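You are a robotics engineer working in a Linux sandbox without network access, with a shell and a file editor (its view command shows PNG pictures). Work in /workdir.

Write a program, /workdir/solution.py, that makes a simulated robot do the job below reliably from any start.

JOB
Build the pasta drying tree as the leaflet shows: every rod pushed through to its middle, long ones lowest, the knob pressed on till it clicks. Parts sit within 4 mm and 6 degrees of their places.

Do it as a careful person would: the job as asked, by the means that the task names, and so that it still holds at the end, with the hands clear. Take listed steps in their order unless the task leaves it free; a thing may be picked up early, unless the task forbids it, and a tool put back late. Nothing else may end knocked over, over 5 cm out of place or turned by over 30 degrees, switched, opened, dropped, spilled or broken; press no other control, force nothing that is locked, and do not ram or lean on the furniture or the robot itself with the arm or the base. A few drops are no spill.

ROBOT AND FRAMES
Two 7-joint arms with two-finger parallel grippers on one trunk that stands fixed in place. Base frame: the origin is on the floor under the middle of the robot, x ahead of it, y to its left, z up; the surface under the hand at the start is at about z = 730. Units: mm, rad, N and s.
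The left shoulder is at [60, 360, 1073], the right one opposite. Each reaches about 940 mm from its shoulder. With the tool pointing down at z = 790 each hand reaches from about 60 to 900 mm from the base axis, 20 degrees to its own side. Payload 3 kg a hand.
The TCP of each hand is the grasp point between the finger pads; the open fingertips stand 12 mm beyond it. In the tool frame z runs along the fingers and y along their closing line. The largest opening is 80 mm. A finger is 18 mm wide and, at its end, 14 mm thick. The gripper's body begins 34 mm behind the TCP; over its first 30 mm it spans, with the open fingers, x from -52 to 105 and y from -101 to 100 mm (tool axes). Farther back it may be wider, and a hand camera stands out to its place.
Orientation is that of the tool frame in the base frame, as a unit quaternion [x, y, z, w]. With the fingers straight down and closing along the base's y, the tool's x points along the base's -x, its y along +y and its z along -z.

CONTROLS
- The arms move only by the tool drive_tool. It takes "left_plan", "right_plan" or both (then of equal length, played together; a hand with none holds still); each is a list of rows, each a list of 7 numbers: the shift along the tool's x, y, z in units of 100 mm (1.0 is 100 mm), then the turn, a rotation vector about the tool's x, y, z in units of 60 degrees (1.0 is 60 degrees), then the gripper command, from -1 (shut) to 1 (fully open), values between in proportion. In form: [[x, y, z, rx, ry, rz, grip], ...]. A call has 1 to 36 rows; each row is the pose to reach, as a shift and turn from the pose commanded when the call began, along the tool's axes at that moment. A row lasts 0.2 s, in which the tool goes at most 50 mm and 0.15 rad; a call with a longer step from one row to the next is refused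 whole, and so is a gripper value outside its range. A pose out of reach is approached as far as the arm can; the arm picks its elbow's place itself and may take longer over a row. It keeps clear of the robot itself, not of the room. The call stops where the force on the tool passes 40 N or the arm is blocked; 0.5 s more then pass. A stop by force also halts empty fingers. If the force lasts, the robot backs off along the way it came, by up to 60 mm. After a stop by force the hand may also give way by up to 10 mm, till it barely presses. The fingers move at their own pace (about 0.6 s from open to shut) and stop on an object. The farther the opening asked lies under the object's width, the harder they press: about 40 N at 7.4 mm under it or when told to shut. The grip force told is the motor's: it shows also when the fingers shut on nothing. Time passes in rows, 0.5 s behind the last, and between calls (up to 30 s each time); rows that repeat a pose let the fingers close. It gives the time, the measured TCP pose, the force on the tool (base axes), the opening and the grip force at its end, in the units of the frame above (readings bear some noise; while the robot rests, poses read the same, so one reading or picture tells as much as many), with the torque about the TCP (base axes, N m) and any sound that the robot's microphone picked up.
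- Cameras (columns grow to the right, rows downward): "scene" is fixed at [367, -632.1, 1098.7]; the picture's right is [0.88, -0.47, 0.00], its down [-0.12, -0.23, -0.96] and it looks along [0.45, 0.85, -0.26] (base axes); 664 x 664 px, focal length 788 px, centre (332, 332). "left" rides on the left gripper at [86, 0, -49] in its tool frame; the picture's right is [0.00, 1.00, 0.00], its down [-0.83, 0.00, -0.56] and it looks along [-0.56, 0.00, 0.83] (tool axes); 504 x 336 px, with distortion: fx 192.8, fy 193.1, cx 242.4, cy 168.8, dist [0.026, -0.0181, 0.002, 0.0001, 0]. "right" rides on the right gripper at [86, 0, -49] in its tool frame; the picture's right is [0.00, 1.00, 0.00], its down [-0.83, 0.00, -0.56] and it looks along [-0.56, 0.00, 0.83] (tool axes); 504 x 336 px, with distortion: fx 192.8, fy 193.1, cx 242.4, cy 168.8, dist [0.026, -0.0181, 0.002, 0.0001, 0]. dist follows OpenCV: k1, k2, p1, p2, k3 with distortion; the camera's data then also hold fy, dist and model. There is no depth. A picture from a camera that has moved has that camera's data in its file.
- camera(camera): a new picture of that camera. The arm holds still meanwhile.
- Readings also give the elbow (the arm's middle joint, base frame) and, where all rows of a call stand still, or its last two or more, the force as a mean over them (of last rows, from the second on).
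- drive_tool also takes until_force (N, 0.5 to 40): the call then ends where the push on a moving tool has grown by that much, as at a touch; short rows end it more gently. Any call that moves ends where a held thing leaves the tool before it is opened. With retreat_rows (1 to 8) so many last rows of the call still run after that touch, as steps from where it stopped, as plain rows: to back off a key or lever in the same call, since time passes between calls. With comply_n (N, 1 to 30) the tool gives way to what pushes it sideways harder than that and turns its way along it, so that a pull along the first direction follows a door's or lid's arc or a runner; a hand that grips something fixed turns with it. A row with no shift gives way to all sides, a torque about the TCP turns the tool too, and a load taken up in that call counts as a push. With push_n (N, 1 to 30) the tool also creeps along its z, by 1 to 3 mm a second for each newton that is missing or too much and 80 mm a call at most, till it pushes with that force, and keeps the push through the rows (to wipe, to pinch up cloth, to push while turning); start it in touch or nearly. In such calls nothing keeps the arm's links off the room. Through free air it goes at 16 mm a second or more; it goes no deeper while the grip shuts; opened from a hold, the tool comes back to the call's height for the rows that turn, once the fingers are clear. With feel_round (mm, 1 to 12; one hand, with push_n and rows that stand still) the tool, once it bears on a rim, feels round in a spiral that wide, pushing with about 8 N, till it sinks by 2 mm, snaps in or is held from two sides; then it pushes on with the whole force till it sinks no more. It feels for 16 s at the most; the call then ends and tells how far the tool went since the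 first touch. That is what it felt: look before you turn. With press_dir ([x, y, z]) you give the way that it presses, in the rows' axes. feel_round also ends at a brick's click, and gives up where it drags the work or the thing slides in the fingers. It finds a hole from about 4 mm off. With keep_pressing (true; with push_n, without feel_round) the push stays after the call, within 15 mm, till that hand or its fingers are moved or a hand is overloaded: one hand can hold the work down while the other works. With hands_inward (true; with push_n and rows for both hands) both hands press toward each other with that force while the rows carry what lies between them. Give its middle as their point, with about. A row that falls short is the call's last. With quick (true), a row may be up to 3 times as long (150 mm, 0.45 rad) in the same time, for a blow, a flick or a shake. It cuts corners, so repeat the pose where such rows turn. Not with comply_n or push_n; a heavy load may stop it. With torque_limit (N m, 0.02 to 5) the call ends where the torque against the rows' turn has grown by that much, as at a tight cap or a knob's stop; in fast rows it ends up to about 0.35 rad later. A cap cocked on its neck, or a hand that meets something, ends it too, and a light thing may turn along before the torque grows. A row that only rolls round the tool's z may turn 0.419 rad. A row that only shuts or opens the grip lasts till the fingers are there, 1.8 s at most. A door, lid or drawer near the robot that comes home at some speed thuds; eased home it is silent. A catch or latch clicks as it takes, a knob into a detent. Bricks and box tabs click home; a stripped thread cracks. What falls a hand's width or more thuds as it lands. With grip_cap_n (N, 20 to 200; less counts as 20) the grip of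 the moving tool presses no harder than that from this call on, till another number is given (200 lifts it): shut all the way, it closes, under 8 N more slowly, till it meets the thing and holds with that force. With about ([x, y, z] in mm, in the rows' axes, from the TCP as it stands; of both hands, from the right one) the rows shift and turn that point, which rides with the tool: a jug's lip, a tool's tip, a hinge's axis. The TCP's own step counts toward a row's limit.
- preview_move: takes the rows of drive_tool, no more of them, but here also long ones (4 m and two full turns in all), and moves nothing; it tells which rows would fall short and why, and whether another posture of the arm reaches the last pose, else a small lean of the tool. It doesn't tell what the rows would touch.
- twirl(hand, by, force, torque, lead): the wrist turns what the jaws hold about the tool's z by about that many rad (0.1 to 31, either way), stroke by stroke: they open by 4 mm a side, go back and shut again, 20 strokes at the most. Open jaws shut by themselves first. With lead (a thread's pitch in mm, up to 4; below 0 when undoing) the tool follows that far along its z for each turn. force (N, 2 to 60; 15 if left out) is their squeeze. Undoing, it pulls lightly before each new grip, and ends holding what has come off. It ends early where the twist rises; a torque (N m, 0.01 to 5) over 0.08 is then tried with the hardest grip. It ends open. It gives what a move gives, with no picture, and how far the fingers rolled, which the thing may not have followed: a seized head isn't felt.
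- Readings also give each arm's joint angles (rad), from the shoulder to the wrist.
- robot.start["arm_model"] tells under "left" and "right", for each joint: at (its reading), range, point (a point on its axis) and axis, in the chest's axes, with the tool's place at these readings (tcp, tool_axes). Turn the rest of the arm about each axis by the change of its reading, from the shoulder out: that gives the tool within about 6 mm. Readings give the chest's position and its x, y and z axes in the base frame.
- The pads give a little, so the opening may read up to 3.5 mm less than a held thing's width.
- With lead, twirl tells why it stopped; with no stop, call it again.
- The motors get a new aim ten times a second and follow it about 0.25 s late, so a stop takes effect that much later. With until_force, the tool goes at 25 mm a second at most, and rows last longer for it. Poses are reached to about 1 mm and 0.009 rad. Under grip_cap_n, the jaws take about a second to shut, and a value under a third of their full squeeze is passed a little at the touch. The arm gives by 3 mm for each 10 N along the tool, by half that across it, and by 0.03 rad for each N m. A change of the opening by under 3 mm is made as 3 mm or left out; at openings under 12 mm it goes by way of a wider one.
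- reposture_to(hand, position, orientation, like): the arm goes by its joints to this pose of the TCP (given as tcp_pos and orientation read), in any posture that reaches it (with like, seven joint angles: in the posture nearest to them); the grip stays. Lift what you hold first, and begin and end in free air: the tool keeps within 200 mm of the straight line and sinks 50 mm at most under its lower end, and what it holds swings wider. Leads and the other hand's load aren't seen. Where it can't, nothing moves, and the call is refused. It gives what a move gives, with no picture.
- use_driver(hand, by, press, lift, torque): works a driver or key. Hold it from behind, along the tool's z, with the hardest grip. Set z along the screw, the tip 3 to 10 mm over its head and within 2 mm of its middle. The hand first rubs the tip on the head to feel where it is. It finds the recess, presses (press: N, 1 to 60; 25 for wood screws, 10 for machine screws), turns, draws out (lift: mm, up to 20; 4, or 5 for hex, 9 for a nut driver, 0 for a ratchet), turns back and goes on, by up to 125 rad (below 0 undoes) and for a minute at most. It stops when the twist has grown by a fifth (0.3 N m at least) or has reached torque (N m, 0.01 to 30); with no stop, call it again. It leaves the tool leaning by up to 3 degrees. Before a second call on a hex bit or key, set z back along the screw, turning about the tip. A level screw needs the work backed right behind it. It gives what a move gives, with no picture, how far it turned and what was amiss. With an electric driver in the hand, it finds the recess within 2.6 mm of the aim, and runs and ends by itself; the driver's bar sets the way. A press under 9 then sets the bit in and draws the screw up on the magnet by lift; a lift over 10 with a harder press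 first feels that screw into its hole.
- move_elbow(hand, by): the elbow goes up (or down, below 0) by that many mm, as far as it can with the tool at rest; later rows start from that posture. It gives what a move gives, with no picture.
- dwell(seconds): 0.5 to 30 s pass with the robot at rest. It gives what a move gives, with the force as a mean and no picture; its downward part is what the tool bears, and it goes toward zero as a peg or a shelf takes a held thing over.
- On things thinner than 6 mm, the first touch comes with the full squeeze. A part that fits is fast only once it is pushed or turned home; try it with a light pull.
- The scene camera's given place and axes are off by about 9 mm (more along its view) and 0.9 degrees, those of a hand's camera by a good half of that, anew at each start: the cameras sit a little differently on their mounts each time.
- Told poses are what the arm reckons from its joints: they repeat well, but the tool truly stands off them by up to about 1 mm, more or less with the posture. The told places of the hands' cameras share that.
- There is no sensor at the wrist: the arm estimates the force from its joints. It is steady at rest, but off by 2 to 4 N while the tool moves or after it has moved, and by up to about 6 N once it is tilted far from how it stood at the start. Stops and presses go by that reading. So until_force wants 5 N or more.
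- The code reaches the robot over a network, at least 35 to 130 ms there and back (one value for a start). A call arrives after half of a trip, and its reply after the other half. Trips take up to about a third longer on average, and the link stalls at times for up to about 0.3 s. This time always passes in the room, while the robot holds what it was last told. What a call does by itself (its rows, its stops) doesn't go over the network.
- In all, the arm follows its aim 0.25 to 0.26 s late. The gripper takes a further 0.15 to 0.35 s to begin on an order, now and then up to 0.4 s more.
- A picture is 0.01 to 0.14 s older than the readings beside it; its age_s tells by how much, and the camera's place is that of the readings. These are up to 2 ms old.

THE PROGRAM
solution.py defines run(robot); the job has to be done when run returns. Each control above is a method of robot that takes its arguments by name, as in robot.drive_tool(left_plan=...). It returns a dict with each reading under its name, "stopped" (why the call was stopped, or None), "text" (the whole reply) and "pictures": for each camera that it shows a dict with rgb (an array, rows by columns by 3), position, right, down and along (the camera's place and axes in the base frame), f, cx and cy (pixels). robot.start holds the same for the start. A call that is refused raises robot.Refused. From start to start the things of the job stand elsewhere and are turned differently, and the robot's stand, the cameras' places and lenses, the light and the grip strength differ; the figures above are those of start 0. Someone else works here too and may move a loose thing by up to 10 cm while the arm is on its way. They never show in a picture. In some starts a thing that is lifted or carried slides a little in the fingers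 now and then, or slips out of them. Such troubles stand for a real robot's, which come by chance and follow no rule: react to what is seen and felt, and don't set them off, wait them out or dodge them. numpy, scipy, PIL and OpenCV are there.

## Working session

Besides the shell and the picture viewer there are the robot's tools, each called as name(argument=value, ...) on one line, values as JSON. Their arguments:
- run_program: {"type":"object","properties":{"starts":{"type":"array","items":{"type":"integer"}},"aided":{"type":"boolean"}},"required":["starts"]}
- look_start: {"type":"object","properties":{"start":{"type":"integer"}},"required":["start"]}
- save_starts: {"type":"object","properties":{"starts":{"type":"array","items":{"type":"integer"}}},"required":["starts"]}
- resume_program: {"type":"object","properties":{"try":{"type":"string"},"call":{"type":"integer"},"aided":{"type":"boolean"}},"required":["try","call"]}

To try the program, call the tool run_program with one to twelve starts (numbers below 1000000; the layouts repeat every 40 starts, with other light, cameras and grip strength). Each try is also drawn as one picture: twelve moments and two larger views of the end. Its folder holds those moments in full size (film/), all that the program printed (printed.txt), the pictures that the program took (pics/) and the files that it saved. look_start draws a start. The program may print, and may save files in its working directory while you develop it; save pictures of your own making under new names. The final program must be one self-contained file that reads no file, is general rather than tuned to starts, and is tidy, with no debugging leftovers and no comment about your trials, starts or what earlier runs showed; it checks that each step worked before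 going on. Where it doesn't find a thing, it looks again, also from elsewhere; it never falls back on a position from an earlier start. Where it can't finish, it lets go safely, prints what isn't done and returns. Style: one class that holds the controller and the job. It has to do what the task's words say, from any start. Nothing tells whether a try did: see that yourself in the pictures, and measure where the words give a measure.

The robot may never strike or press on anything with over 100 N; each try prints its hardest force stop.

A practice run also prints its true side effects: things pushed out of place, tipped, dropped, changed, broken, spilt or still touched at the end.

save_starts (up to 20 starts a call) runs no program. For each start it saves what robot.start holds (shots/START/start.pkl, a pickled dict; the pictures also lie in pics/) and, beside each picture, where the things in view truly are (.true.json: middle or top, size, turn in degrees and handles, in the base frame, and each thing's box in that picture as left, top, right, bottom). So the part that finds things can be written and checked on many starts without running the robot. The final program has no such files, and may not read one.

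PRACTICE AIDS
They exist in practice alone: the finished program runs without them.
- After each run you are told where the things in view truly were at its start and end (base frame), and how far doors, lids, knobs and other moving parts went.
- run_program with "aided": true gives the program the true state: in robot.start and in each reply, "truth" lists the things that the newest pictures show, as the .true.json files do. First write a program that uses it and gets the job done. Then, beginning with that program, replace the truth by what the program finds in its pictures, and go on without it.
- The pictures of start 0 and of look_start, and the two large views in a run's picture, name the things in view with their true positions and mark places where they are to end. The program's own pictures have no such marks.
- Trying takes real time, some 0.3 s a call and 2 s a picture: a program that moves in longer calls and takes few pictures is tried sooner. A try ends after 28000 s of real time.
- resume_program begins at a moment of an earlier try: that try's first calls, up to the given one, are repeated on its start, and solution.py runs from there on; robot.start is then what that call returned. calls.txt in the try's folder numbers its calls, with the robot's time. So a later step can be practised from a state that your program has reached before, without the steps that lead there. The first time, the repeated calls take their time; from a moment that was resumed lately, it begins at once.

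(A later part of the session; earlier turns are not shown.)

```bash
cd /workdir; cat dev/p2_vision.py
```

```text
# ---------------------------------------------------------------- edge models
# An edge sample is a row: point, tangent, the normals of the two faces that meet there, the way out
# of its tone, its tone, and when it shows: as an outline only, with either face, or with both faces.
OUTLINE, CREASE, INLAY = range(3)
TONES = ("wood", "white", "dark", "red", "green", "yellow")


def samples(point, tangent, face_a, face_b, tone, shows, out=None):
    vectors = np.broadcast_arrays(point, tangent, face_a, face_b, np.add(face_a, face_b) if out is None else out)
    rows = np.concatenate(vectors, -1).reshape(-1, 15)
    return np.c_[rows, np.tile((TONES.index(tone), shows), (len(rows), 1))]


def box_edges(centre, half, tone, spacing, trim=1.5, shows=CREASE):
    rows = []
    for k, a, b in itertools.product(range(3), (-1, 1), (-1, 1)):
        along, face_a, face_b = np.roll(np.eye(3), -k, 0) * ((1,), (a,), (b,))
        if half[k] > trim:
            run = np.linspace(trim - half[k], half[k] - trim, int(2 * half[k] / spacing) + 2)
            rows.append(samples(centre + (face_a + face_b) * half + run[:, None] * along, along, face_a, face_b, tone, shows))
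    return np.vstack(rows)


def ring(count, offset=0.0):
    angles = (np.arange(count) + offset) * 2 * np.pi / count
    return np.c_[np.cos(angles), np.sin(angles), np.zeros(count)]


def turned_edges(outline, tones, spacings):
    """Edges of a turned piece; its outline (z, radius) has a tone and a spacing for each stretch."""
    outline = np.array(outline, float)
    slopes = unit(np.diff(outline, axis=0))
    faces = [lambda out, s=s: out * s[0] - Z * s[1] for s in slopes]
    rows, out, coarse = [], ring(36), ring(24)
    for k, (tone, spacing) in enumerate(zip(tones, np.broadcast_to(spacings, len(tones)))):
        count = max(int((outline[k + 1, 0] - outline[k, 0]) / spacing + 0.5), 0)
        for share in (np.arange(count) + 0.5) / max(count, 1):
            z, radius = outline[k] + share * (outline[k + 1] - outline[k])
            rows.append(samples(out * radius + z * Z, Z * slopes[k, 0] + out * slopes[k, 1],
                                faces[k](ring(36, -0.5)), faces[k](ring(36, 0.5)), tone, OUTLINE))
        if k and np.cross(np.r_[slopes[k - 1], 0], np.r_[slopes[k], 0])[2] < 0:
            rows.append(samples(coarse * outline[k, 1] + outline[k, 0] * Z, np.cross(Z, coarse),
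                                faces[k - 1](coarse), faces[k](coarse), tone, OUTLINE))
    return np.vstack(rows)


def pit_edges(wall, out, up, bevel):
    """Where the dark of a bevelled hole ends: below the bevel, or on the rim where that hides the bevel."""
    return np.r_[samples(wall - up * bevel, np.cross(up, out), up, unit(up - out), "dark", INLAY, out),
                 samples(wall + out * bevel, np.cross(up, out), up, unit(up - out), "dark", OUTLINE, out)]


def bore_mouths():
    """Poses of the twelve bore mouths on the post, z out of the face."""
    return [frame(height * Z + side * POST_HALF * np.eye(3)[axis], side * np.eye(3)[axis], Z)
            for height, axis, _ in BORES for side in (1, -1)]


def edges_of(kind):
    if kind == "board":
        return box_edges(-Z * (BOARD_Z - TABLE_Z) / 2, (*BOARD_HALF, (BOARD_Z - TABLE_Z) / 2), "dark", 12, 20, OUTLINE)
    if kind == "leaflet":
        sheet = box_edges(Z * LEAFLET_SIZE[1] / 2, (0.2, LEAFLET_SIZE[0] / 2, LEAFLET_SIZE[1] / 2), "white", 12, 5, OUTLINE)
        sheet[:, :15] = (sheet[:, :15].reshape(-1, 3) @ turn(Y, LEAFLET_LEAN)[:3, :3].T).reshape(-1, 15)
        return sheet
    if kind == "foot":
        rim = box_edges(0 * Z, (*SOCKET_HALF, 0), "dark", 2, 2)
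        rim = rim[rim[:, 14] > 0]
        return np.r_[box_edges(-Z * FOOT_HEIGHT / 2, (FOOT_HALF, FOOT_HALF, FOOT_HEIGHT / 2), "white", 4, 3),
                     pit_edges(rim[:, :3], rim[:, 12:15] - Z, Z, SOCKET_BEVEL)]
    if kind == "post":
        peg = [(POST_LENGTH + 1, PEG_RADIUS), (POST_LENGTH + PEG_LENGTH - 1.2, PEG_RADIUS),
               (POST_LENGTH + PEG_LENGTH, PEG_RADIUS - 1.2), (POST_LENGTH + PEG_LENGTH, 0)]
        rows = [box_edges(Z * POST_LENGTH / 2, (POST_HALF, POST_HALF, POST_LENGTH / 2), "wood", 4),
                turned_edges(peg, ["wood"] * 3, 3)]
        tenon = box_edges(-Z * TENON_LENGTH / 2, (*TENON_HALF, TENON_LENGTH / 2), "wood", 3, 2.5, OUTLINE)
        rows.append(tenon[tenon[:, 2] < -1])
        rows += [pit_edges(apply(mouth, ring(16) * BORE_RADIUS), ring(16) @ mouth[:3, :3].T, mouth[:3, 2], BORE_BEVEL)
                 for mouth in bore_mouths()]
        return np.vstack(rows)
    if kind == "knob":
        return turned_edges([(0, 0), *KNOB_OUTLINE], ["red"] * len(KNOB_OUTLINE), 2.5)
    end, tip = ROD_LENGTH[kind] / 2, ROD_LENGTH[kind] / 2 - ROD_TIP
    half = [(tip, ROD_RADIUS), (end - ROD_BEVEL, ROD_RADIUS), (end, ROD_RADIUS - ROD_BEVEL), (end, 0)]
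    outline = [(-z, radius) for z, radius in half[::-1]] + half
    return np.vstack([turned_edges(outline, [kind] * 3 + ["wood"] + [kind] * 3, (2.5,) * 3 + (5,) + (2.5,) * 3)]
                     + [samples(ring(24) * ROD_RADIUS + side * tip * Z, np.cross(Z, ring(24)), ring(24), ring(24), kind, INLAY, -side * Z)
                        for side in (1, -1)])


EDGES = {kind: edges_of(kind) for kind in ("board", "leaflet", "foot", "post", "knob", *ROD_LENGTH)}

# ---------------------------------------------------------------- pictures
# Whatever a fit may move is a node with a pose. A chain of nodes leads from the base frame to a camera
# or to a part; a "stand" is a hand at the time of a picture.
GAMMA = 1.5  # With this power of the pixel values a blurred edge stays in its place.


def ramp(value, low, high):
    return np.clip((value - low) / (high - low), 0, 1)


def tones_of(rgb):
    """How much each pixel looks like each of the TONES."""
    hue, saturation, value = cv2.split(cv2.cvtColor(cv2.GaussianBlur(np.float32(rgb), (0, 0), 0.7), cv2.COLOR_RGB2HSV))
    hue = (hue + 60) % 360 - 60
    coloured = ramp(saturation * value, 0.035, 0.08)
    return np.dstack([
        ramp(hue, 12, 20) * ramp(hue, 48, 41) * ramp(saturation, 0.12, 0.28) * coloured,
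        ramp(saturation, 0.4, 0.24) * ramp(value, 0.28, 0.5),
        ramp(value, 0.5, 0.3),
        ramp(hue, -35, -20) * ramp(hue, 16, 9) * ramp(saturation, 0.35, 0.55) * coloured,
        ramp(hue, 70, 90) * ramp(hue, 170, 150) * ramp(saturation, 0.2, 0.38) * coloured,
        ramp(hue, 38, 43) * ramp(hue, 75, 65) * ramp(saturation, 0.35, 0.55) * ramp(value, 0.15, 0.3)]).astype(np.float32)


def make_view(picture, chain, stands, screens):
    rgb = np.asarray(picture["rgb"], np.float32) / 255
    return SimpleNamespace(rgb=rgb ** GAMMA, tones=tones_of(rgb * chain[-1].gain), chain=chain, stands=stands, screens=screens,
                           focal=np.array((picture["f"], picture.get("fy", picture["f"]))),
                           centre=np.array((picture["cx"], picture["cy"])), dist=np.array(picture.get("dist", [0.0] * 5)))


def balance_white(views, neutral):
    """Sets the gains of the views' camera so that these points come out grey."""
    colours = []
    for view in views:
        pixels, seen = project(view, neutral)
        colours.append(read(cv2.blur(view.rgb, (3, 3)), pixels[None])[0][seen] ** (1 / GAMMA) + 1e-3)
    colours = np.vstack(colours)
    colours = colours[(colours.max(1) < 0.98) & (colours.min(1) > 0.55 * colours.max(1))]
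    if len(colours) > 20:
        gain = views[0].chain[-1].gain = 1 / np.median(colours / colours.mean(1, keepdims=True), 0)
        for view in views:
            view.tones = tones_of(view.rgb ** (1 / GAMMA) * gain)


def told_pose(picture):
    return frame(picture["position"], picture["along"], np.array(picture["right"]))


def end_of(chain):
    return np.linalg.multi_dot([np.eye(4), np.eye(4)] + [node.pose for node in chain])


def chain_of(part, view):
    return [part] if part.hand is None else [view.stands[part.hand.side], part]


def project(view, points):
    """Pixels of points in the base frame, and which of them are in the picture."""
    local = apply(inv(end_of(view.chain)), points)
    x, y = np.moveaxis(np.clip(local[..., :2] / np.maximum(local[..., 2:], 1), -2, 2), -1, 0)
    k1, k2, p1, p2, k3 = view.dist
    r2 = x * x + y * y
    radial = 1 + r2 * (k1 + r2 * (k2 + r2 * k3))
    pixels = view.centre + view.focal * np.stack([x * radial + 2 * p1 * x * y + p2 * (r2 + 2 * x * x),
                                                  y * radial + 2 * p2 * x * y + p1 * (r2 + 2 * y * y)], -1)
    inside = (local[..., 2] > 15) & (r2 < 2.7) & (pixels > 2).all(-1) & (pixels < np.array(view.rgb.shape[1::-1]) - 3).all(-1)
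    return pixels, inside


def rays_of(view, pixels):
    lens = np.array([(view.focal[0], 0, view.centre[0]), (0, view.focal[1], view.centre[1]), Z])
    flat = cv2.undistortPoints(np.reshape(pixels, (-1, 1, 2)).astype(float), lens, view.dist)[:, 0]
    return unit(np.c_[flat, np.ones(len(flat))]) @ end_of(view.chain)[:3, :3].T


def read(image, pixels):
    """The image's values at a two-dimensional array of pixels."""
    return cv2.remap(image, pixels.astype(np.float32), None, cv2.INTER_LINEAR, borderMode=cv2.BORDER_REPLICATE)


def hidden(eye, points, blocks):
    """Which points lie in or behind the blocks."""
    covered = np.zeros(points.shape[:-1], bool)
    for T, half, radius in blocks:
        start, way = (eye - T[:3, 3]) @ T[:3, :3], (points - eye) @ T[:3, :3] + 1e-9
        grown = half + min(radius, max((abs(start) - half).max() - 1, 0))
        a, b = (-grown - start) / way, (grown - start) / way
        enter, leave = np.minimum(a, b).max(-1), np.maximum(a, b).min(-1)
        covered |= (enter < leave) & (enter < 1) & (leave > 0)
    return covered


def showing(view, part, scenery):
    """The edge samples of a part that the view should show; other parts of the scenery may hide some."""
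    T, eye = end_of(chain_of(part, view)), end_of(view.chain)[:3, 3]
    edges = EDGES[part.kind]
    sight = apply(inv(T), eye) - edges[:, :3]
    distance = np.linalg.norm(sight, axis=1)
    facing = np.einsum("nfk,nk->nf", edges[:, 6:12].reshape(-1, 2, 3), sight) / distance[:, None]
    front = facing > 0
    thin = (front & (facing * 30 * view.focal[0] < 4 * distance[:, None])).any(1)
    face_on = facing[:, 0] > 0.3
    chosen = np.choose(edges[:, 16].astype(int), (front[:, 0] != front[:, 1], front.any(1) & ~thin, face_on & front[:, 1]))
    if part.kind != "board":
        chosen &= face_on | (edges[:, 15] != TONES.index("dark"))
    edges = edges[chosen & (abs((sight * edges[:, 3:6]).sum(1)) < 0.998 * distance)]
    points = apply(T, edges[:, :3])
    screens = view.screens + [(B, half, radius + 0.8) for other in scenery if other is not part and other.kind != "board"
                              for B, half, radius in part_blocks(other.kind, end_of(chain_of(other, view)))]
    seen = project(view, points)[1] & ~hidden(eye, points, screens)
    if part.kind == "post":
        seen &= (edges[:, 16] == INLAY) | ~hidden(eye, points, [(*part_blocks("post", T)[0][:2], -0.1)])
    if part.kind == "knob":
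        ball, way = KNOB_BALL * Z - edges[:, :3], unit(apply(inv(T), eye) - edges[:, :3])
        seen &= ((ball * way).sum(1) < 0) | (np.linalg.norm(np.cross(ball, way), axis=1) > 13)
    return edges[seen]


def match_edges(view, part, edges, reach):
    """For each edge sample: its point, how its pixel moves across the edge with that point, how far off
    the picture's edge is, how clear that edge is (0 to 1), and its share among samples that crowd it.

    The unit is a pixel; close by it is more.
    """
    T = end_of(chain_of(part, view))
    points = apply(T, edges[:, :3])
    pixels = project(view, points)[0]
    slope = np.stack([project(view, points + 0.05 * axis)[0] - pixels for axis in np.eye(3)], -1) / 0.05
    along = unit(np.einsum("nij,nj->ni", slope, edges[:, 3:6] @ T[:3, :3].T) + 1e-9)
    across = along[:, ::-1] * (1, -1)
    across *= np.sign(np.einsum("ni,nij,nj->n", across, slope, edges[:, 12:15] @ T[:3, :3].T) + 1e-12)[:, None]
    stride = np.maximum(0.7 * np.linalg.norm(np.einsum("ni,nij->nj", across, slope), axis=1, keepdims=True), 1)
    offsets = np.arange(-int(2 * reach) - 7, int(2 * reach) + 8) / 2
    line = pixels[:, None] + offsets[:, None] * (across * stride)[:, None]
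    colour = sum(read(view.rgb, line + shift * along[:, None]) for shift in (-1, 0, 1)) / 3
    change = np.linalg.norm(ndimage.gaussian_filter1d(colour, 1.2, axis=1, order=1), axis=-1)
    contrast = change / (ndimage.gaussian_filter1d(colour.max(-1), 2, axis=1) + 0.02) ** (1 - 1 / GAMMA)
    tones = read(view.tones, line)
    tone = np.take_along_axis(tones, edges[:, 15, None, None].astype(int), 2)[..., 0]
    if part.hand and part.kind in ROD_LENGTH:  # Seen lengthwise, a rod may glare.
        grazing = abs(unit(points - end_of(view.chain)[:3, 3]) @ T[:3, 2] * edges[:, 5]) > 0.85
        tone = np.minimum(tone + grazing[:, None] * tones[..., TONES.index("white")], 1)
    inner, outer = np.roll(tone, 3, 1), np.roll(tone, -3, 1)
    plain = np.isin(edges[:, 15], (TONES.index("wood"), TONES.index("white")))[:, None]
    clear = contrast / (contrast + 0.03) * (0.15 + 0.85 * inner) * (1 - np.where(plain, 0.35, 0.7) * outer)
    peak = (change >= np.roll(change, 1, 1)) & (change > np.roll(change, -1, 1)) & (abs(offsets) <= reach + 0.5)
    best = np.argmax(peak * clear * np.exp(-0.5 * (offsets / reach) ** 2), 1).clip(1, len(offsets) - 2)
    rows = np.arange(len(best))
    before, here, after = (change[rows, best + k] for k in (-1, 0, 1))
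    off = offsets[best] + 0.25 * np.clip((after - before) / np.maximum(2 * here - before - after, 1e-6), -1, 1)
    share = 1 / np.maximum(1 - cdist(pixels, pixels) / 2, 0).sum(1)
    return points, np.einsum("ni,nij->nj", across, slope) / stride, off, clear[rows, best] * peak[rows, best], share


def fit(views, parts, free, scenery=(), reaches=(6, 4, 2.5, 1.5, 1.5)):
    """Moves the free nodes till the parts' edges lie on those of the views.

    free pairs each node with how far it may shift along and turn about its parent's axes.
    """
    means = [getattr(node, "told", node.pose) for node, _ in free]
    weights = np.concatenate([np.asarray(leeway, float) ** -2 for _, leeway in free])
    slot = {id(node): 6 * k for k, (node, _) in enumerate(free)}
    for reach in reaches:
        rows, misses, clarity = [np.zeros((0, len(weights)))], [[]], [[]]
        for view, part in itertools.product(views, parts):
            edges = showing(view, part, scenery)
            if not len(edges):
                continue
            points, slope, off, clear, share = match_edges(view, part, edges, reach)
            J = np.zeros((len(points), len(weights)))
            for sign, chain in ((1, chain_of(part, view)), (-1, view.chain)):
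                for k, node in enumerate(chain):
                    if id(node) in slot:
                        axes, pivot = end_of(chain[:k])[:3, :3], end_of(chain[:k + 1])[:3, 3]
                        J[:, slot[id(node)]:slot[id(node)] + 6] += sign * np.c_[slope @ axes, np.cross(points - pivot, slope) @ axes]
            rows.append(J), misses.append(off), clarity.append(clear * share)
        J, off, clear = np.vstack(rows), np.concatenate(misses), np.concatenate(clarity)
        drift = np.concatenate([np.r_[node.pose[:3, 3] - mean[:3, 3], step_of(node.pose @ inv(mean))[3:]]
                                for (node, _), mean in zip(free, means)])
        step = np.zeros(len(weights))
        for width in (reach, reach / 2, reach / 3, reach / 3):
            weight = clear / (1 + ((off - J @ step) / width) ** 2) ** 2 / width
            step = np.linalg.solve(J.T @ (J * weight[:, None]) + np.diag(weights), J.T @ (weight * off) - weights * drift)
        for (node, _), move in zip(free, step.reshape(-1, 6)):
            node.pose = pose(node.pose[:3, 3] + move[:3], nudge(move)[:3, :3] @ node.pose[:3, :3])
    for (node, _), mean in zip(free, means):
        if getattr(node, "kind", None) in ROUND:
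            node.pose = frame(node.pose[:3, 3], node.pose[:3, 2], mean[:3, 0])


def support(views, part, scenery=(), reach=1.0):
    """How well the views bear out a part's pose (0 to 1), and by how many edge samples."""
    total, count = 0.0, 0.0
    for view in views:
        edges = showing(view, part, scenery)
        if len(edges):
            off, clear, share = match_edges(view, part, edges, 1.5 * reach)[2:]
            total, count = total + share @ (clear * np.exp(-0.5 * (off / reach) ** 2)), count + share.sum()
    return total / (count + 10), round(count)


def credit(views, part):
    """A factor for choosing among poses: a knob's neck has to look red where it stands out from the ball."""
    total, count = 2.0, 2
    for view in views if part.kind == "knob" else ():
        T, eye = end_of(chain_of(part, view)), end_of(view.chain)[:3, 3]
        neck = apply(T, ring(8) * 8 + 3 * Z)
        pixels, seen = project(view, neck)
        seen &= ~hidden(eye, neck, view.screens)
        seen &= np.linalg.norm(np.cross(apply(T, KNOB_BALL * Z) - eye, unit(neck - eye)), axis=1) > 16
        total, count = total + seen @ read(view.tones, pixels[None])[0, :, TONES.index("red")], count + seen.sum()
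    return 0.3 + 0.7 * total / count


# ---------------------------------------------------------------- finding things
FLAT = (15, 15, 0.05, 1e-4, 1e-4, 0.1)
FREE = (8, 8, 8, 0.2, 0.2, 0.2)
PINCHED = {"post": (8, 0.6, 8, 0.025, 0.2, 0.025), **dict.fromkeys(ROD_LENGTH, (8, 0.4, 8, 0.001, 0.2, 0.005))}
RESTING = (6, 6, 0.7, 0.01, 0.01, 0.15)
STANDING = {"foot": (2, 2, 0.3, 0.003, 0.003, 0.02), "post": (2, 2, 0.4, 0.01, 0.01, 0.01)}
MOUNTED = (6, 6, 6, 0.012, 0.012, 0.012)
STAND = (0.6, 0.6, 0.6, 0.002, 0.002, 0.002)
# The least support with which a part counts as found, as seen where it is expected, and as still standing.
FOUND = {"knob": 0.22, **dict.fromkeys(("foot", "post", *ROD_LENGTH), 0.32)}
SEEN = {kind: 0.8 * level for kind, level in FOUND.items()}
STILL_THERE = 0.19


def new_part(kind, T):
    return SimpleNamespace(kind=kind, pose=T, hand=None)


def best_place(views, mix, height, pattern, yaws):
    """The level pose at this height where a pattern of rectangles (centre, half size, weight) best meets
    a mix of tones, and its score."""
    cell = 4.0
    grid = np.dstack(np.meshgrid(np.arange(350, 1400, cell), np.arange(-700, 900, cell), [height], indexing="ij"))
    total, count = 0.0, 0.3
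    for view in views:
        pixels, seen = project(view, grid)
        seen &= ~hidden(end_of(view.chain)[:3, 3], grid, view.screens)
        total, count = total + seen * read(view.tones @ np.float32([mix.get(tone, 0) for tone in TONES]), pixels), count + seen
    span = int(max(np.hypot(*np.add(np.abs(centre), half)) for centre, half, _ in pattern) / cell)
    around = np.moveaxis(np.mgrid[-span:span + 1, -span:span + 1], 0, -1) * cell
    best = (-np.inf, None)
    for yaw in yaws:
        local = around @ turn(Z, yaw)[:2, :2]
        patches = [(abs(local - centre) < half).all(-1) for centre, half, _ in pattern]
        kernel = sum(patch * weight / patch.sum() for patch, (_, _, weight) in zip(patches, pattern))
        score = cv2.filter2D(total / count, -1, kernel, borderType=cv2.BORDER_CONSTANT)
        at = np.unravel_index(score.argmax(), score.shape)
        best = max(best, (score[at], pose(grid[at]) @ turn(Z, yaw)), key=lambda pair: pair[0])
    return best


def bands(half, offset, width, weight):
    """Four rectangles along the sides of a rectangle."""
    return ([((side * (half[0] + offset), 0), (width / 2, half[1]), weight / 4) for side in (1, -1)]
            + [((0, side * (half[1] + offset)), (half[0], width / 2), weight / 4) for side in (1, -1)])


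def find_foot(views):
    pattern = bands((55, 55), -10, 40, 1) + bands((FOOT_HALF, FOOT_HALF), 25, 20, -1)
    score, T = best_place(views, {"white": 1, "dark": -1}, BOARD_Z + FOOT_HEIGHT / 2, pattern, np.arange(-45, 45, 5) * DEG)
    return new_part("foot", shifted(T, Z * FOOT_HEIGHT / 2)) if score > 0.6 else None


def find_board(views):
    pattern = bands(BOARD_HALF, -12, 20, 1) + bands(BOARD_HALF, 15, 20, -1) + [((0, 0), BOARD_HALF, 1)]
    score, T = best_place(views, {"dark": 1, "wood": -1}, BOARD_Z - 3, pattern, np.arange(-30, 31, 1.5) * DEG)
    return new_part("board", shifted(T, 3 * Z)) if score > 0.8 else None


def find_leaflet(views):
    half = LEAFLET_SIZE[0] / 2
    pattern = [((30, 0), (26, half), 1), ((-20, 0), (16, half), -0.6)] + [((20, side * (half + 35)), (20, 20), -0.2) for side in (1, -1)]
    score, T = best_place(views, {"white": 1, "wood": -1, "dark": -0.3}, TABLE_Z, pattern, np.arange(-45, 46, 3) * DEG)
    leaflet = new_part("leaflet", T)
    fit(views, [leaflet], [(leaflet, FLAT)], (), (12, 8, 6, 4, 3, 2))
    return leaflet if support(views, leaflet, (), 2)[0] > 0.15 else None


def pit_map(view):
    """How much each pixel looks like a bore: a small dark spot in wood."""
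    size = int(22 * view.focal[0] / max(np.linalg.norm(end_of(view.chain)[:3, 3] - (800, 150, 780)), 250)) | 1
    disc = cv2.getStructuringElement(cv2.MORPH_ELLIPSE, (size, size))
    light = cv2.GaussianBlur(view.rgb[..., 0], (0, 0), 0.7) + 0.01
    darker = 1 - light / cv2.morphologyEx(light, cv2.MORPH_CLOSE, disc)
    return ramp(darker, 0.3, 0.8) * ramp(cv2.blur(view.tones[..., TONES.index("wood")], (size, size)), 0.25, 0.5)


def spots(views, maps, areas, most):
    """Points on which blobs of several views agree, the surest first; areas bounds a blob's square mm."""
    lines = []
    for view, image in zip(views, maps):
        _, _, stats, centres = cv2.connectedComponentsWithStats((image > 0.45).astype(np.uint8))
        keep = (stats[1:, cv2.CC_STAT_AREA] >= 4) & (stats[1:, cv2.CC_STAT_AREA] < 6000)
        if keep.any():
            camera, rays = end_of(view.chain), rays_of(view, centres[1:][keep])
            lines.append((camera[:3, 3], rays, stats[1:, cv2.CC_STAT_AREA][keep] * (rays @ camera[:3, 2]) ** 3 / view.focal[0] ** 2))
    points = [np.zeros((0, 3))]
    for (eye_a, a, size_a), (eye_b, b, size_b) in itertools.combinations(lines, 2):
        cosine, base_a, base_b = a @ b.T, (a @ (eye_b - eye_a))[:, None], b @ (eye_b - eye_a)
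        far_a = (base_a - cosine * base_b) / (1.000001 - cosine ** 2)
        far_b = cosine * far_a - base_b
        on_a, on_b = eye_a + a[:, None] * far_a[..., None], eye_b + b * far_b[..., None]
        good = (np.linalg.norm(on_a - on_b, axis=-1) < 4) & (abs(cosine) < 0.985) & (far_a > 0) & (far_b > 0)
        for area in (size_a[:, None] * far_a ** 2, size_b * far_b ** 2):
            good &= (area > areas[0]) & (area < areas[1])
        points.append((on_a + on_b)[good] / 2)
    points = np.vstack(points)
    points = points[(abs(points - (750, 100, 870)) < (400, 850, 143)).all(1)]
    found = []
    while len(points) and len(found) < most:
        groups = KDTree(points).query_ball_point(points, 5)
        found.append(points[max(groups, key=len)].mean(0))
        points = points[np.linalg.norm(points - found[-1], axis=1) > 7]
    return found


def probe(views, maps, points, normals=None):
    """How far the maps bear out sets of points (sets, points, 3), summed over the views that face them."""
    total = 0.0
    for view, image in zip(views, maps):
        eye = end_of(view.chain)[:3, 3]
        pixels, seen = project(view, points)
        seen &= ~hidden(eye, points, view.screens)
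        if normals is not None:
            seen &= (unit(eye - points) * normals).sum(-1) > 0.35
        total = total + (seen * (read(image, pixels) - 0.25)).sum(1)
    return total


def post_guesses(views):
    maps = [pit_map(view) for view in views]
    guesses = []
    for a, b in itertools.permutations(spots(views, maps, (20, 260), 30), 2):
        if abs(np.linalg.norm(b - a) - (BORES[2][0] - BORES[0][0])) < 4:
            level = frame(a, b - a, Z if abs(unit(b - a)[2]) < 0.7 else X)
            guesses += [level @ turn(Z, roll) @ pose((1 - POST_HALF, 0, -height)) @ turn(Z, axis * np.pi / 2)
                        for roll in np.arange(12) * 30 * DEG for height, axis, _ in BORES[:4]]
    guesses = [T for T in guesses if TABLE_Z - 8 < (moved_balls(T, part_balls("post")) @ (0, 0, 1, -1)).min() < BOARD_Z + 40]
    if not guesses:
        return []
    mouths = np.array(guesses)[:, None] @ np.array(bore_mouths())
    score = probe(views, [cv2.dilate(image, np.ones((3, 3))) for image in maps], mouths[..., :3, 3] - mouths[..., :3, 2], mouths[..., :3, 2])
    return [guesses[k] for k in np.argsort(-score)]


def rod_guesses(views, kind):
    maps = [np.ascontiguousarray(view.tones[..., TONES.index(kind)]) for view in views]
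    return [frame((a + b) / 2, b - a, Z + 0.01 * X) for a, b in itertools.combinations(spots(views, maps, (60, 800), 12), 2)
            if abs(np.linalg.norm(b - a) - ROD_LENGTH[kind] + ROD_TIP) < 9]


def knob_guesses(views, scenery):
    maps = [np.ascontiguousarray(view.tones[..., TONES.index("red")]) for view in views]
    ways = [*(ring(8) - 0.09 * Z), Z]
    rods = [shape for rod in scenery if rod.kind == "red" and rod.hand is None for shape in part_blocks(rod.kind, rod.pose)]
    return [frame(spot, way, Z + 0.01 * X) @ pose(-22 * Z) for spot in spots(views, maps, (550, 2400), 12)
            if clearance(np.r_[spot, 0][None], rods) > 8 for way in ways]


def same_place(a, b):
    tilt = abs(a.pose[:3, 2] @ b.pose[:3, 2]) if a.kind in ROD_LENGTH else a.pose[:3, 2] @ b.pose[:3, 2]
    return np.linalg.norm(middle_of(a.kind, a.pose) - middle_of(b.kind, b.pose)) < 7 and tilt > 0.95


def find_parts(views, kind, scenery):
    """The parts of a kind that the views show and the scenery doesn't hold yet, the surest first."""
    guesses = post_guesses(views) if kind == "post" else knob_guesses(views, scenery) if kind == "knob" else rod_guesses(views, kind)
    tried, found = [other for other in scenery if other.kind == kind], []
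    for T in guesses:
        part = new_part(kind, T)
        if len(found) < 18 and not any(same_place(part, other) for other in tried):
            tried.append(new_part(kind, T))
            fit(views, [part], [(part, FREE)], scenery, (4, 3, 2, 1.5))
            part.support = support(views, part, scenery)[0]
            found.append(part)
    if kind == "post" and found:
        best = max(found, key=lambda part: part.support)
        best.support = refit(views, best, FREE, scenery)
    kept = [other for other in scenery if other.kind == kind]
    known = len(kept)
    for part in sorted(found, key=lambda part: -part.support * credit(views, part)):
        if part.support > FOUND[kind] and not any(same_place(part, other) for other in kept):
            kept.append(part)
    return kept[known:]


def swung_poses(views, rod):
    """The likeliest poses of a held rod that may have swung and slid in the fingers, going by its coloured tips."""
    swings = np.array([[pose(sag * Z) @ turn(Y, angle * DEG) for sag in range(-4, 13, 4)] for angle in np.arange(-90, 90, 1.5)])
    poses = swings[:, :, None] @ rod.pose @ np.array([pose(shift * Z) for shift in range(-30, 31, 5)])
    tips = np.outer((1, -1), ROD_LENGTH[rod.kind] / 2 - np.linspace(2, ROD_TIP - 2, 5)).ravel()
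    score = 0.0
    for view in views:
        points = moved_balls(view.stands[rod.hand.side].pose @ poses, balls([0], [0], tips, 0))[..., :3]
        colour = cv2.blur(view.tones[..., TONES.index(rod.kind)], (3, 3))
        score = score + probe([view], [colour], points.reshape(-1, len(tips), 3)).reshape(poses.shape[:3])
    peaks = score == ndimage.maximum_filter(score, 3)
    return list(poses[peaks][np.argsort(-score[peaks])[:10]])


def other_poses(views, part):
    """Poses to which a part may have slid in the fingers, or with which it could be mistaken."""
    T = part.pose
    if part.kind == "knob":
        ball = pose(middle_of("knob", T))
        return [ball @ turn(Y if part.hand else Z, angle * DEG) @ inv(ball) @ T for angle in (-25, 25, -55, 55, -100, 100, 180)]
    poses = [T @ pose(shift * Z) for shift in (-9, 9)]
    if part.kind in ROD_LENGTH:
        return poses + (swung_poses(views, part) if part.hand else [])
    screws = [T @ pose(k * (BORES[1][0] - BORES[0][0]) * Z) @ turn(Z, k * np.pi / 2) for k in (-1, 1, 0, -2, 2, -3, 3)]
    if part.hand:
        return screws[:2] + [turn(Y, angle * DEG) @ slid for angle in (0, -4, 4, -9, 9, -15, 15, -23, 23, -33, 33) for slid in (T, *poses)]
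    flip = frame((BORES[0][0] + BORES[-1][0]) * Z, -Z, Y)
    return poses if T[2, 2] > 0.9 else poses + screws[:5] + [screw @ flip for screw in screws]


def loosened(part, leeway=FREE):
    """A part with its leeway for a fit. A held rod or post is first set square between the pads."""
    if part.hand and part.kind in PINCHED:
        part.pose, leeway = squared(part.pose), PINCHED[part.kind]
    return part, leeway


def refit(views, part, leeway, scenery):
    """Fits a part from its pose and from other likely ones, keeps the best, and gives its support."""
    results = []
    for k, part.pose in enumerate([part.pose, *other_poses(views, part)]):
        fit(views, [part], [loosened(part, leeway)], scenery)
        score = support(views, part, scenery)[0]
        results.append((score * credit(views, part) + 0.04 * (k == 0), score, part.pose))
    _, score, part.pose = max(results, key=lambda result: result[0])
    return score
```

```bash
cd /workdir; grep -n "FAULT" -A32 runs/040_start260/log.txt | cut -c1-210 | head -120
```

```text
63: 229.3 FAULT ('stop', 35)
64- 236.8  meas#42 out=34.5 tip [3.6 0.9] ang=2.88 s 0.55/109 0.51/75 0.36/8 0.48/129 0.60/129 0.51/83 base [726.4 -29.1 896.7] F 
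65- 236.8 DO a yellow rod into bore 3
66- 236.8 plan yellow right at83 tilt15 cam+1 lean1 op28 c0.0 0s at [ 720.6 -146.3  893.4]
67- 239.3  refit#43 yellow  s=0.53 n=194 moved [-0.5  0.  -0.1] [-0.2  0.1 -0. ]
68- 241.9  refit#44 yellow  s=0.52 n=197 moved [0.  0.2 0.1] [ 0.1 -0.  -0. ]
69- 245.9  took w 9.0 err [-0.6  0.2 -0.1]
70- 247.1  watch 0s cam [559.9  -9.7 965.6] holder z [ 0.   0.3 -1. ]
71- 248.3  drive right False stopped in row 3 (right hand): the force on the tool changed by as much as was asked; the  [] F [-2.1  0.8 -0.5] left 29.2 w 9.0 []
72- 248.3  meas#45 out=34.4 tip [2.6 0.8] ang=2.24 s 0.60/71 0.54/63 0.42/12 0.49/133 0.54/35 0.48/101 base [726.8 -25.1 896.8] F [-2.1  0.8 -0.5]
73- 250.1  drive right False stopped in row 3 (right hand): the force on the tool changed by as much as was asked; the  [] F [-0.7 -1.5 -1. ] left 29.9 w 9.0 []
74- 250.1  meas#46 out=31.3 tip [2.2 0.5] ang=1.87 s 0.56/70 0.54/62 0.46/15 0.47/135 0.53/36 0.52/107 base [726.9 -22.8 896.8] F [-0.7 -1.5 -1. ]
75- 251.9  drive right False stopped in row 4 (right hand): the force on the tool changed by as much as was asked; the  [] F [-2.6 -0.4  2. ] left 26.3 w 9.0 []
76- 251.9  meas#47 out=27.6 tip [2.3 0.4] ang=1.93 s 0.61/73 0.54/61 0.45/18 0.49/138 0.52/37 0.50/116 base [727.2 -21.4 896.8] F [-2.6 -0.4  2. ]
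77- 255.8  meas#48 out=27.9 tip [3.9 0.4] ang=2.86 s 0.55/105 0.50/71 0.45/18 0.50/133 0.59/126 0.49/103 base [727.2 -20.7 896.8] F 
78- 255.8 DO a yellow rod into bore 3
79- 255.8 plan yellow right at83 tilt15 cam+1 lean1 op28 c0.0 0s at [ 721.5 -131.3  893.9]
80- 258.2  refit#49 yellow  s=0.55 n=197 moved [-0.6 -0.  -0.3] [-0.2  0.  -0. ]
81- 260.9  refit#50 yellow  s=0.54 n=201 moved [-0.   0.1  0.1] [ 0. -0. -0.]
82- 264.9  took w 8.8 err [-0.1  0.3 -0.5]
83- 266.1  watch 0s cam [560.8  -1.3 965.5] holder z [ 0.   0.3 -1. ]
84- 267.3  drive right False stopped in row 3 (right hand): the force on the tool changed by as much as was asked; the  [] F [ 0.4  0.4 -2.1] left 24.0 w 8.8 []
85- 267.3  meas#51 out=23.8 tip [2.7 0.2] ang=2.02 s 0.61/70 0.52/60 0.46/16 0.47/129 0.56/36 0.50/94 base [727.2 -20.7 896.8] F [ 0.4  0.4 -2.1]
86- 269.0  drive right False stopped in row 3 (right hand): the force on the tool changed by as much as was asked; the  [] F [-0.9 -3.   1.4] left 20.9 w 8.8 []
87- 269.0  meas#52 out=23.6 tip [4.6 0.2] ang=3.16 s 0.61/70 0.52/60 0.46/18 0.46/141 0.54/38 0.46/94 base [727.6 -18.1 896.9] F [-0.9 -3.   1.4]
88- 271.0  refit#53 yellow held s=0.60 n=160 moved [-1.  -0.1 -0. ] [-0.1  0.8 -0. ]
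89- 271.0  meas#53 out=-2.3 tip [ 2.4 -2.3] ang=1.48 s 0.56/75 0.53/53 0.49/31 0.14/125 0.29/40 0.18/77 base [726.6 -22.4 896.6] F [-3.4 -6.9  3.5]
90- 273.5  refit#54 yellow held s=0.59 n=159 moved [ 0.   0.  -0.2] [-0.  -0.1  0. ]
91- 273.5  meas#54 out=-5.8 tip [ 1.3 -2.2] ang=1.12 s 0.54/76 0.53/52 0.49/32 0.13/73 0.25/43 0.19/84 base [726.1 -26.2 896.7] F [-1.8 -3.2  2.9]
92- 279.0  meas#55 out=0.2 tip [ 4.2 -0.8] ang=2.80 s 0.54/98 0.48/62 0.46/29 0.16/125 0.31/130 0.17/78 base [727.  -23.9 896.6] F 
93- 279.0 DO a yellow rod into bore 4
94- 279.0 plan yellow right at83 tilt15 cam+1 lean-0 op28 c1.4 0s at [ 633.  -260.3  762.2]
95- 283.8  refit#56 yellow  s=0.55 n=149 moved [ 0.1  0.5 -0.5] [-0.  0. -0.]
```

```bash
cd /workdir; grep -vE "route|took" runs/040_start265/log.txt | cut -c1-260 | head -75
```

```text
  25.1 SURVEY 35s [('foot', 746, 109, 772), ('leaflet', 967, 41, 730), ('post', 811, 233, 758), ('green', 750, -47, 760), ('green', 753, -167, 760), ('yellow', 752, -127, 759), ('yellow', 755, -247, 761), ('red', 754, -207, 760), ('red', 751, -87, 759), ('knob
  25.1 plan knob left at29 tilt20 cam-1 lean-0 op49 c3.4 1s at [678.8 430.6 763.9]
  25.1 DO the post into the foot
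  25.1 plan post left at84 tilt-0 cam+1 lean0 op50 c2.8 1s at [825.8 229.7 765.3]
  59.5  refit#8 post  s=0.53 n=514 moved [-0.4 -0.3 -0.9] [-0. -0.  0.]
  63.5  refit#9 post  s=0.54 n=464 moved [ 0.5  0.2 -0.2] [ 0.  -0.2  0. ]
  71.0  refit#10 post held s=0.54 n=333 moved [2.6 0.1 0.4] [-0.2 -0.5 -0.1]
  79.5 FAULT ('drop', 1) [745.7 108.5 824.1]
  82.7 SETBACK dropped ['do2', 'do', 'enter', 'approach', 'travel', 'through2']
  87.4 LAY DOWN
 130.3  refit#17 post  s=0.07 n=1173 moved [-2.5  1.8  1.6] [-0.1  1.  -0.4]
 130.3  refit#17 knob  s=0.39 n=157 moved [ 0.5 -4.9  1.2] [-1.5 -0.4  0. ]
 130.3  refit#17 post  s=0.15 n=812 moved [ 0.2 -1.4 -0. ] [-0.3  0.  -3.9]
 175.5 SURVEY 49s [('foot', 757, 181, 772), ('leaflet', 967, 40, 730), ('post', 757, 181, 872), ('green', 749, -47, 761), ('green', 752, -166, 760), ('yellow', 751, -127, 760), ('yellow', 754, -246, 761), ('red', 753, -206, 760), ('red', 750, -87, 760), ('knob
 175.5 plan knob left at27 tilt10 cam-1 lean-0 op49 c5.0 1s at [682.7 432.6 764. ]
 175.5 DO the post into the foot
 175.5 plan post left at131 tilt15 cam+1 lean-0 op50 c2.5 0s at [756.6 182.8 903.3]
 204.9  refit#25 post  s=0.62 n=334 moved [ 0.5 -0.7 -0.8] [-0.4 -0.1  0.1]
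 207.7  refit#26 post  s=0.61 n=327 moved [-0.1 -0.  -0. ] [ 0.1 -0.   0.3]
 213.9  refit#27 post held s=0.55 n=341 moved [-0.1  0.7 -0. ] [-0.2 -0.1 -0.6]
 229.6  watch 1s cam [871.7 -21.  877.6] holder z [ 0.9  0.3 -0.3]
 229.6  refit#28 post held s=0.51 n=308 moved [ 0.6 -0.8  0.8] [-0.   0.2  0.2]
 229.6  meas#28 out=52.4 tip [ 0.2 -1.7] ang=0.94 s 0.58/96 0.53/56 0.53/154 0.16/3 0.43/193 0.48/253 base [756.8 180.7 772. ] F [-1.   0.2 -1.4]
 234.2  meas#29 out=29.8 tip [-0.2 -0.1] ang=0.34 s 0.56/96 0.46/77 0.54/147 0.00/0 0.43/181 0.48/239 base [756.6 180.7 772. ] F [-3.3 -0.5  0.7]
 236.2  drive left False stopped in row 3 (left hand): the force on the tool changed by as much as was asked; the c [] F [-1.5  1.7  1. ] left 7.9 w 32.0 []
 236.2  meas#30 out=23.9 tip [-0.1 -0.2] ang=0.39 s 0.55/97 0.48/67 0.54/138 0.00/0 0.45/173 0.48/236 base [756.6 180.8 772.1] F [-1.5  1.7  1. ]
 254.0  meas#31 out=23.6 tip [-1.2  0.2] ang=0.75 s 0.58/95 0.52/73 0.54/137 0.00/0 0.45/175 0.48/229 base [756.6 180.9 772.1] F [0.1 3.2 7.3]
 262.7  watch 1s cam [710.   -0.8 948.7] holder z [ 0.9  0.3 -0.3]
 262.7  refit#33 post held s=0.49 n=339 moved [ 0.8 -1.6  0.9] [-0.2  0.2  0.3]
 262.7  meas#33 out=36.2 tip [-1.3  3.3] ang=0.67 s 0.61/87 0.30/32 0.54/148 0.14/3 0.43/131 0.47/245 base [756.1 181.  772.1] F [-1.   1.1 -1.6]
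 267.0  meas#34 out=30.8 tip [-0.7 -0.8] ang=0.27 s 0.61/88 0.21/15 0.56/150 0.03/1 0.43/128 0.47/241 base [756.  181.2 772.1] F [-1.   0.  -0.8]
 268.3  meas#35 out=30.5 tip [ 0.4 -0.4] ang=0.16 s 0.61/87 0.23/21 0.56/147 0.00/0 0.43/129 0.47/240 base [755.9 181.3 772.1] F [-0.4  1.7 -0.4]
 270.4  drive left False stopped in row 3 (left hand): the force on the tool changed by as much as was asked; the c [] F [-1.   1.1  1.3] left 8.0 w 32.0 []
 270.4  meas#36 out=23.5 tip [ 0.3 -0.6] ang=0.41 s 0.56/96 0.00/0 0.55/137 0.00/0 0.45/120 0.49/236 base [756.  181.4 772.3] F [-1.   1.1  1.3]
 288.1  meas#37 out=23.2 tip [-2.   0.5] ang=0.96 s 0.61/88 0.00/0 0.56/136 0.00/0 0.47/110 0.49/229 base [756.  181.5 772.4] F [0.9 1.8 5.3]
 297.0  watch 1s cam [870.3 -20.4 877.9] holder z [ 0.9  0.3 -0.3]
 297.0  refit#39 post held s=0.49 n=363 moved [ 0.8 -1.2  0.9] [-0.1  0.2  0.4]
 297.0  meas#39 out=36.5 tip [-0.2  4.1] ang=0.84 s 0.59/87 0.48/89 0.53/153 0.02/1 0.44/192 0.47/245 base [756.1 181.4 772.3] F [-2.9 -0.8 -1.2]
 302.3  meas#40 out=30.6 tip [-1.6  0.4] ang=0.55 s 0.62/87 0.46/77 0.55/154 0.05/2 0.44/182 0.47/241 base [756.1 181.4 772.2] F [-0.9  0.5 -1.6]
 304.2  drive left False stopped in row 3 (left hand): the force on the tool changed by as much as was asked; the c [] F [0.  0.7 1.9] left 7.7 w 32.0 []
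 304.2  meas#41 out=23.8 tip [-1.1  0.7] ang=0.74 s 0.59/88 0.48/66 0.55/136 0.00/0 0.44/178 0.48/231 base [756.4 181.  772.2] F [0.  0.7 1.9]
 321.6  meas#42 out=23.6 tip [-2.  -0.5] ang=1.58 s 0.60/80 0.51/67 0.55/135 0.00/0 0.44/166 0.48/237 base [756.4 180.9 772.1] F [-0.5  0.7  5.4]
 323.4 SETBACK the post part does not go into its hole ['do2', 'do', 'enter']
 328.1 LAY DOWN
 337.7  drive left False stopped in row 7 (left hand): the force on the tool changed by as much as was asked; the c [] F [-1.6  0.9 -0.4] left 4.6 w 32.0 []
 372.6  refit#49 knob  s=0.40 n=177 moved [0.8 0.3 4.2] [ 0.4 -0.6 -0. ]
 372.6 SURVEY 19s [('foot', 758, 181, 772), ('leaflet', 967, 39, 730), ('post', 723, 37, 758), ('green', 749, -47, 760), ('green', 753, -167, 761), ('yellow', 752, -127, 761), ('yellow', 755, -246, 761), ('red', 754, -207, 762), ('red', 751, -87, 761), ('knob'
 372.6 plan knob left at29 tilt20 cam-1 lean-0 op49 c6.4 2s at [685.5 427.9 763.7]
 372.6 DO the post into the foot
 372.6 plan post left at106 tilt-0 cam+1 lean-1 op50 c4.2 1s at [716.   37.4 765.3]
 394.9  refit#50 post  s=0.11 n=623 moved [13.   0.6 -4.5] [-0.5 -1.5 -0. ]
 394.9 SETBACK the post part has been moved ['do2', 'do', 'fetch', 'take']
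 443.1  refit#57 post  s=0.13 n=1181 moved [0.3 1.  2.7] [ 0.6  0.4 -4.7]
 443.1 SURVEY 22s [('foot', 758, 181, 772), ('leaflet', 967, 40, 730), ('post', 783, -8, 759), ('green', 749, -46, 760), ('green', 753, -166, 760), ('yellow', 751, -126, 760), ('yellow', 755, -246, 761), ('red', 754, -206, 760), ('red', 750, -86, 761), ('knob'
 443.1 plan knob left at29 tilt20 cam-1 lean-0 op49 c6.5 2s at [685.8 427.8 763.7]
 443.1 DO the post into the foot
 443.1 plan post left at111 tilt15 cam+1 lean-9 op38 c8.8 2s at [770.2  -6.4 779.5]
 471.9  refit#58 post  s=0.49 n=597 moved [ 0.1 -0.3 -1.2] [ 0.   0.1 -0.1]
 476.1  refit#59 post  s=0.49 n=454 moved [0.1 0.3 0. ] [ 0.  -0.   0.2]
 483.1  refit#60 post held s=0.48 n=364 moved [-1.1  0.8  0.8] [ 0.3 -0.  -3.3]
 494.5  watch 0s cam [615.9  96.1 885.5] holder z [ 0.4 -0.9 -0.3]
 494.5  refit#61 post held s=0.45 n=303 moved [ 0.8  1.4 -0.3] [ 0.4 -0.3 -2.3]
 494.5  meas#61 out=51.7 tip [1.1 0.7] ang=0.65 s 0.62/125 0.48/111 0.45/50 0.40/14 0.68/214 0.53/252 base [757.6 181.7 772. ] F [-3.9  2.7 -1.8]
 498.8  meas#62 out=29.7 tip [1.  0.3] ang=1.04 s 0.57/126 0.47/93 0.48/46 0.10/2 0.69/198 0.50/235 base [757.8 181.9 772. ] F [-3.6  5.2 -2.1]
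 500.0  meas#63 out=30.2 tip [0.8 0.5] ang=1.18 s 0.60/126 0.47/128 0.48/43 0.08/1 0.69/198 0.50/235 base [757.7 181.9 772. ] F [-4.1  4.2 -1.1]
 501.3  meas#64 out=30.0 tip [0.2 0.1] ang=0.59 s 0.59/126 0.47/124 0.47/44 0.06/1 0.69/199 0.50/235 base [757.7 181.9 772. ] F [-4.9  4.6 -1.9]
 503.2  drive left False stopped in row 3 (left hand): the force on the tool changed by as much as was asked; the c [] F [-2.4  6.2 -0.1] left 5.2 w 32.1 []
 503.2  meas#65 out=21.1 tip [ 0.2 -1.2] ang=1.37 s 0.64/127 0.51/83 0.43/28 0.11/2 0.68/196 0.48/217 base [757.9 181.6 771.9] F [-2.4  6.2 -0.1]
 510.3  drive left False stopped in row 2 (left hand): it sank and bears again, or is held from two sides; the comm [] F [-3.8  4.5  0.8] left 20.1 w 31.6 []
 510.3  meas#66 out=1.4 tip [ 0.1 -0.6] ang=2.43 s 0.67/128 0.49/81 0.46/15 0.39/9 0.69/189 0.39/163 base [757.4 181.5 771.9] F [-3.8  4.5  0.8]
 511.6  meas#67 out=1.3 tip [ 0.1 -0.4] ang=2.44 s 0.66/128 0.47/82 0.47/15 0.39/9 0.69/189 0.39/164 base [757.4 181.5 771.9] F [-5.5  5.5  7.2]
 515.4  meas#68 out=0.8 tip [ 0.1 -0. ] ang=0.49 s 0.62/144 0.49/108 0.12/2 0.60/132 0.71/179 0.43/166 base [757.2 181.6 772. ] F 
 515.4 DO a green rod into bore 1
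 515.4 plan green right at83 tilt15 cam+1 lean0 op28 c1.0 0s at [666.5 -48.3 762.8]
 515.4 plan green right at83 tilt15 cam+1 lean0 op28 c1.4 0s at [ 669.8 -167.9  762.9]
```

```bash
cd /workdir; grep -n "DO the knob" -A30 runs/040_start265/log.txt | cut -c1-230 | head -50; cat dev/rd.py
```

```text
192: 841.6 DO the knob onto the post
193- 841.6 plan knob left at29 tilt20 cam-1 lean-0 op49 c3.4 1s at [687.4 425.4 763.6]
194- 848.0  refit#139 knob  s=0.30 n=95 moved [0.6 0.4 2.8] [0.4 0.1 0. ]
195- 850.7  refit#140 knob  s=0.30 n=103 moved [0.3 0.1 2.8] [-0.3 -0.   0. ]
196- 855.4  took w 29.1 err [ 2.  -5.2  0.1]
197- 857.0  route 0s [[674, 446, 814], [702, 368, 956], [742, 220, 1023], [757, 182, 1022]]
198- 867.6  watch 0s cam [ 575.2  227.6 1045.9] holder z [-0.2 -0.9 -0.3]
199- 873.1  watch 0s cam [679.2  47.6 994.5] holder z [-0.2 -0.9 -0.3]
200- 873.1  refit#142 knob held s=0.38 n=129 moved [ 0.9 -0.1 -0.7] [1.4 0.1 0. ]
201- 873.1  meas#142 out=38.5 tip [-1.1  0.4] ang=0.17 s 0.46/49 0.22/44 0.01/3 0.55/75 0.48/79 0.60/194 base [757.3 181.8 982.3] F [-2.6  4.3 -3. ]
202- 875.6  meas#143 out=18.0 tip [0.1 0. ] ang=0.23 s 0.46/45 0.29/40 0.00/0 0.56/74 0.50/79 0.55/166 base [757.2 181.8 982.5] F [-2.3  5.5 -1.4]
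203- 877.3  meas#144 out=2.9 tip [-0.8 -1.3] ang=0.35 s 0.39/33 0.29/38 0.00/0 0.55/62 0.47/66 0.56/148 base [757.3 182.5 982.4] F [-4.5  3.8 -1.7]
204- 880.9  drive left True None ['heard: snap'] F [-3.7  1.2 17.5] left 8.2 w 29.1 []
205- 885.3  meas#145 out=-0.8 tip [-0.8 -1.7] ang=2.28 s 0.50/33 0.32/34 0.01/19 0.50/75 0.46/66 0.32/172 base [757.2 182.5 982.5] F 
206- 924.5  refit#152 knob  s=0.39 n=116 moved [-2.  -4.2  0.1] [-6.4  0.8 -0. ]
207- 924.5 SURVEY 12s [('foot', 757, 181, 772), ('leaflet', 967, 40, 730), ('post', 757, 181, 872), ('green', 757, 181, 852), ('green', 758, 181, 874), ('yellow', 758, 180, 918), ('yellow', 758, 181, 896), ('red', 757, 180, 962), 
208: 924.5 DO the knob onto the post
209- 924.5 plan knob left at26 tilt20 cam+1 lean-6 op49 c0.9 1s at [ 758.3  180.8 1008. ]
210- 940.8  refit#153 knob  s=0.17 n=70 moved [1.2 1.3 0.2] [-0. -0.  0.]
211- 943.5  refit#154 knob  s=0.32 n=57 moved [4.5 0.5 0.5] [ -6.5 -10.1  99.3]
212- 943.5 SETBACK the knob part has been moved ['do2', 'do', 'fetch', 'take']
213- 987.8  refit#161 knob  s=0.50 n=191 moved [2.7 2.4 1.7] [ 6.9 -5.  -0.3]
214- 987.8 SURVEY 12s [('foot', 757, 182, 772), ('leaflet', 966, 41, 730), ('post', 757, 181, 872), ('green', 756, 181, 852), ('green', 758, 180, 874), ('yellow', 758, 180, 918), ('yellow', 757, 180, 896), ('red', 757, 181, 962), 
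215: 987.8 DO the knob onto the post
216-1005.7  drive left False stopped in row 19 (left hand): the force on the tool changed by as much as was asked; the  [] F [3.7 1.3 3. ] left 23.9 w 0.0 []
217-1007.5 pressed False
218:1007.5 DO the knob onto the post
219-1014.1  drive left False stopped in row 19 (left hand): the force on the tool changed by as much as was asked; the  [] F [ 0.4  1.7 -0.2] left 23.9 w 0.0 []
220-1015.6 pressed False
221:1015.6 DO the knob onto the post
222-1022.4  drive left False stopped in row 19 (left hand): the force on the tool changed by as much as was asked; the  [] F [-0.9  1.   1.7] left 24.2 w 0.0 []
223-1024.0 pressed False
224-1024.0 SETBACK the knob onto the post did not work []
225-1068.7 SURVEY 11s [('foot', 758, 181, 772), ('leaflet', 967, 40, 730), ('post', 757, 181, 872), ('green', 757, 181, 851), ('green', 758, 181, 874), ('yellow', 758, 181, 918), ('yellow', 758, 181, 896), ('red', 758, 180, 962), 
226:1068.7 DO the knob onto the post
227-1085.9  drive left False stopped in row 19 (left hand): the force on the tool changed by as much as was asked; the  [] F [0.9 3.  2.6] left 23.2 w 0.0 []
228-1087.7 pressed False
229:1087.7 DO the knob onto the post
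230-1095.8 pressed True
231-1131.7 SURVEY 11s [('foot', 758, 181, 772), ('leaflet', 967, 41, 730), ('post', 758, 180, 872), ('green', 757, 181, 851), ('green', 758, 180, 874), ('yellow', 758, 180, 918), ('yellow', 758, 180, 895), ('red', 758, 180, 962), 
232-1147.0 maxrss 278
"""Offline access to a run's dump: s,views = at(run,index[,state_index])"""
import sys,pickle,time,glob,functools as _f; sys.path.insert(0,'/workdir/dev')
exec(''.join(open(f'/workdir/dev/{f}.py').read() for f in ('p1_base','p2_vision','p3_motion','p4_look','p5_plan','p6_job')))
_v=open('/workdir/dev/vis.py').read(); exec(_v[_v.index('def overlay'):])
np.set_printoptions(precision=2,suppress=True,linewidth=200)
@_f.lru_cache(2)
def load(run):
    p=glob.glob(f'/workdir/runs/{run}*/dump*.pkl')[0]; f=open(p,'rb'); a=pickle.load(f); d=[]
    if not p.endswith('2.pkl'): return a
    while f.peek(1): d.append(pickle.load(f))
    return a,d
def at(run,n,later=0):
    start,dump=load(run); s=PastaTree(SimpleNamespace(start=start)); pics,st=dump[n]; st2=dump[min(n+later,len(dump)-1)][1]
    for k,(T,g) in st2['cams'].items(): s.cameras[k].pose=T; s.cameras[k].gain=g
    for k,a in s.arms.items(): a.tool,a.q,a.width,a.opening,a.aim=st['arms'][k]
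    for k,T,h in st2['parts']:
        p=new_part(k,T); s.parts.append(p)
        if h: p.hand=s.arms[h]; p.hand.held=p
    if s.parts: s.near_edge=s.parts[0].pose[0,3]-150
    return s,s.views_of(pics)
if __name__=='__main__':
    # rd.py run later n n n ... -> dev/v/m.png
    ims=[]
    for n in sys.argv[3:]:
        s,V=at(sys.argv[1],int(n),int(sys.argv[2]))
        for v in V:
            im=overlay(v,[p for p in s.parts if p.kind not in('board','leaflet')],2,scenery=s.parts,screens=True); cv2.putText(im,n,(5,25),0,.9,(255,255,0),2); ims.append(im)
    sheet('m',ims,2,(780,520))
```

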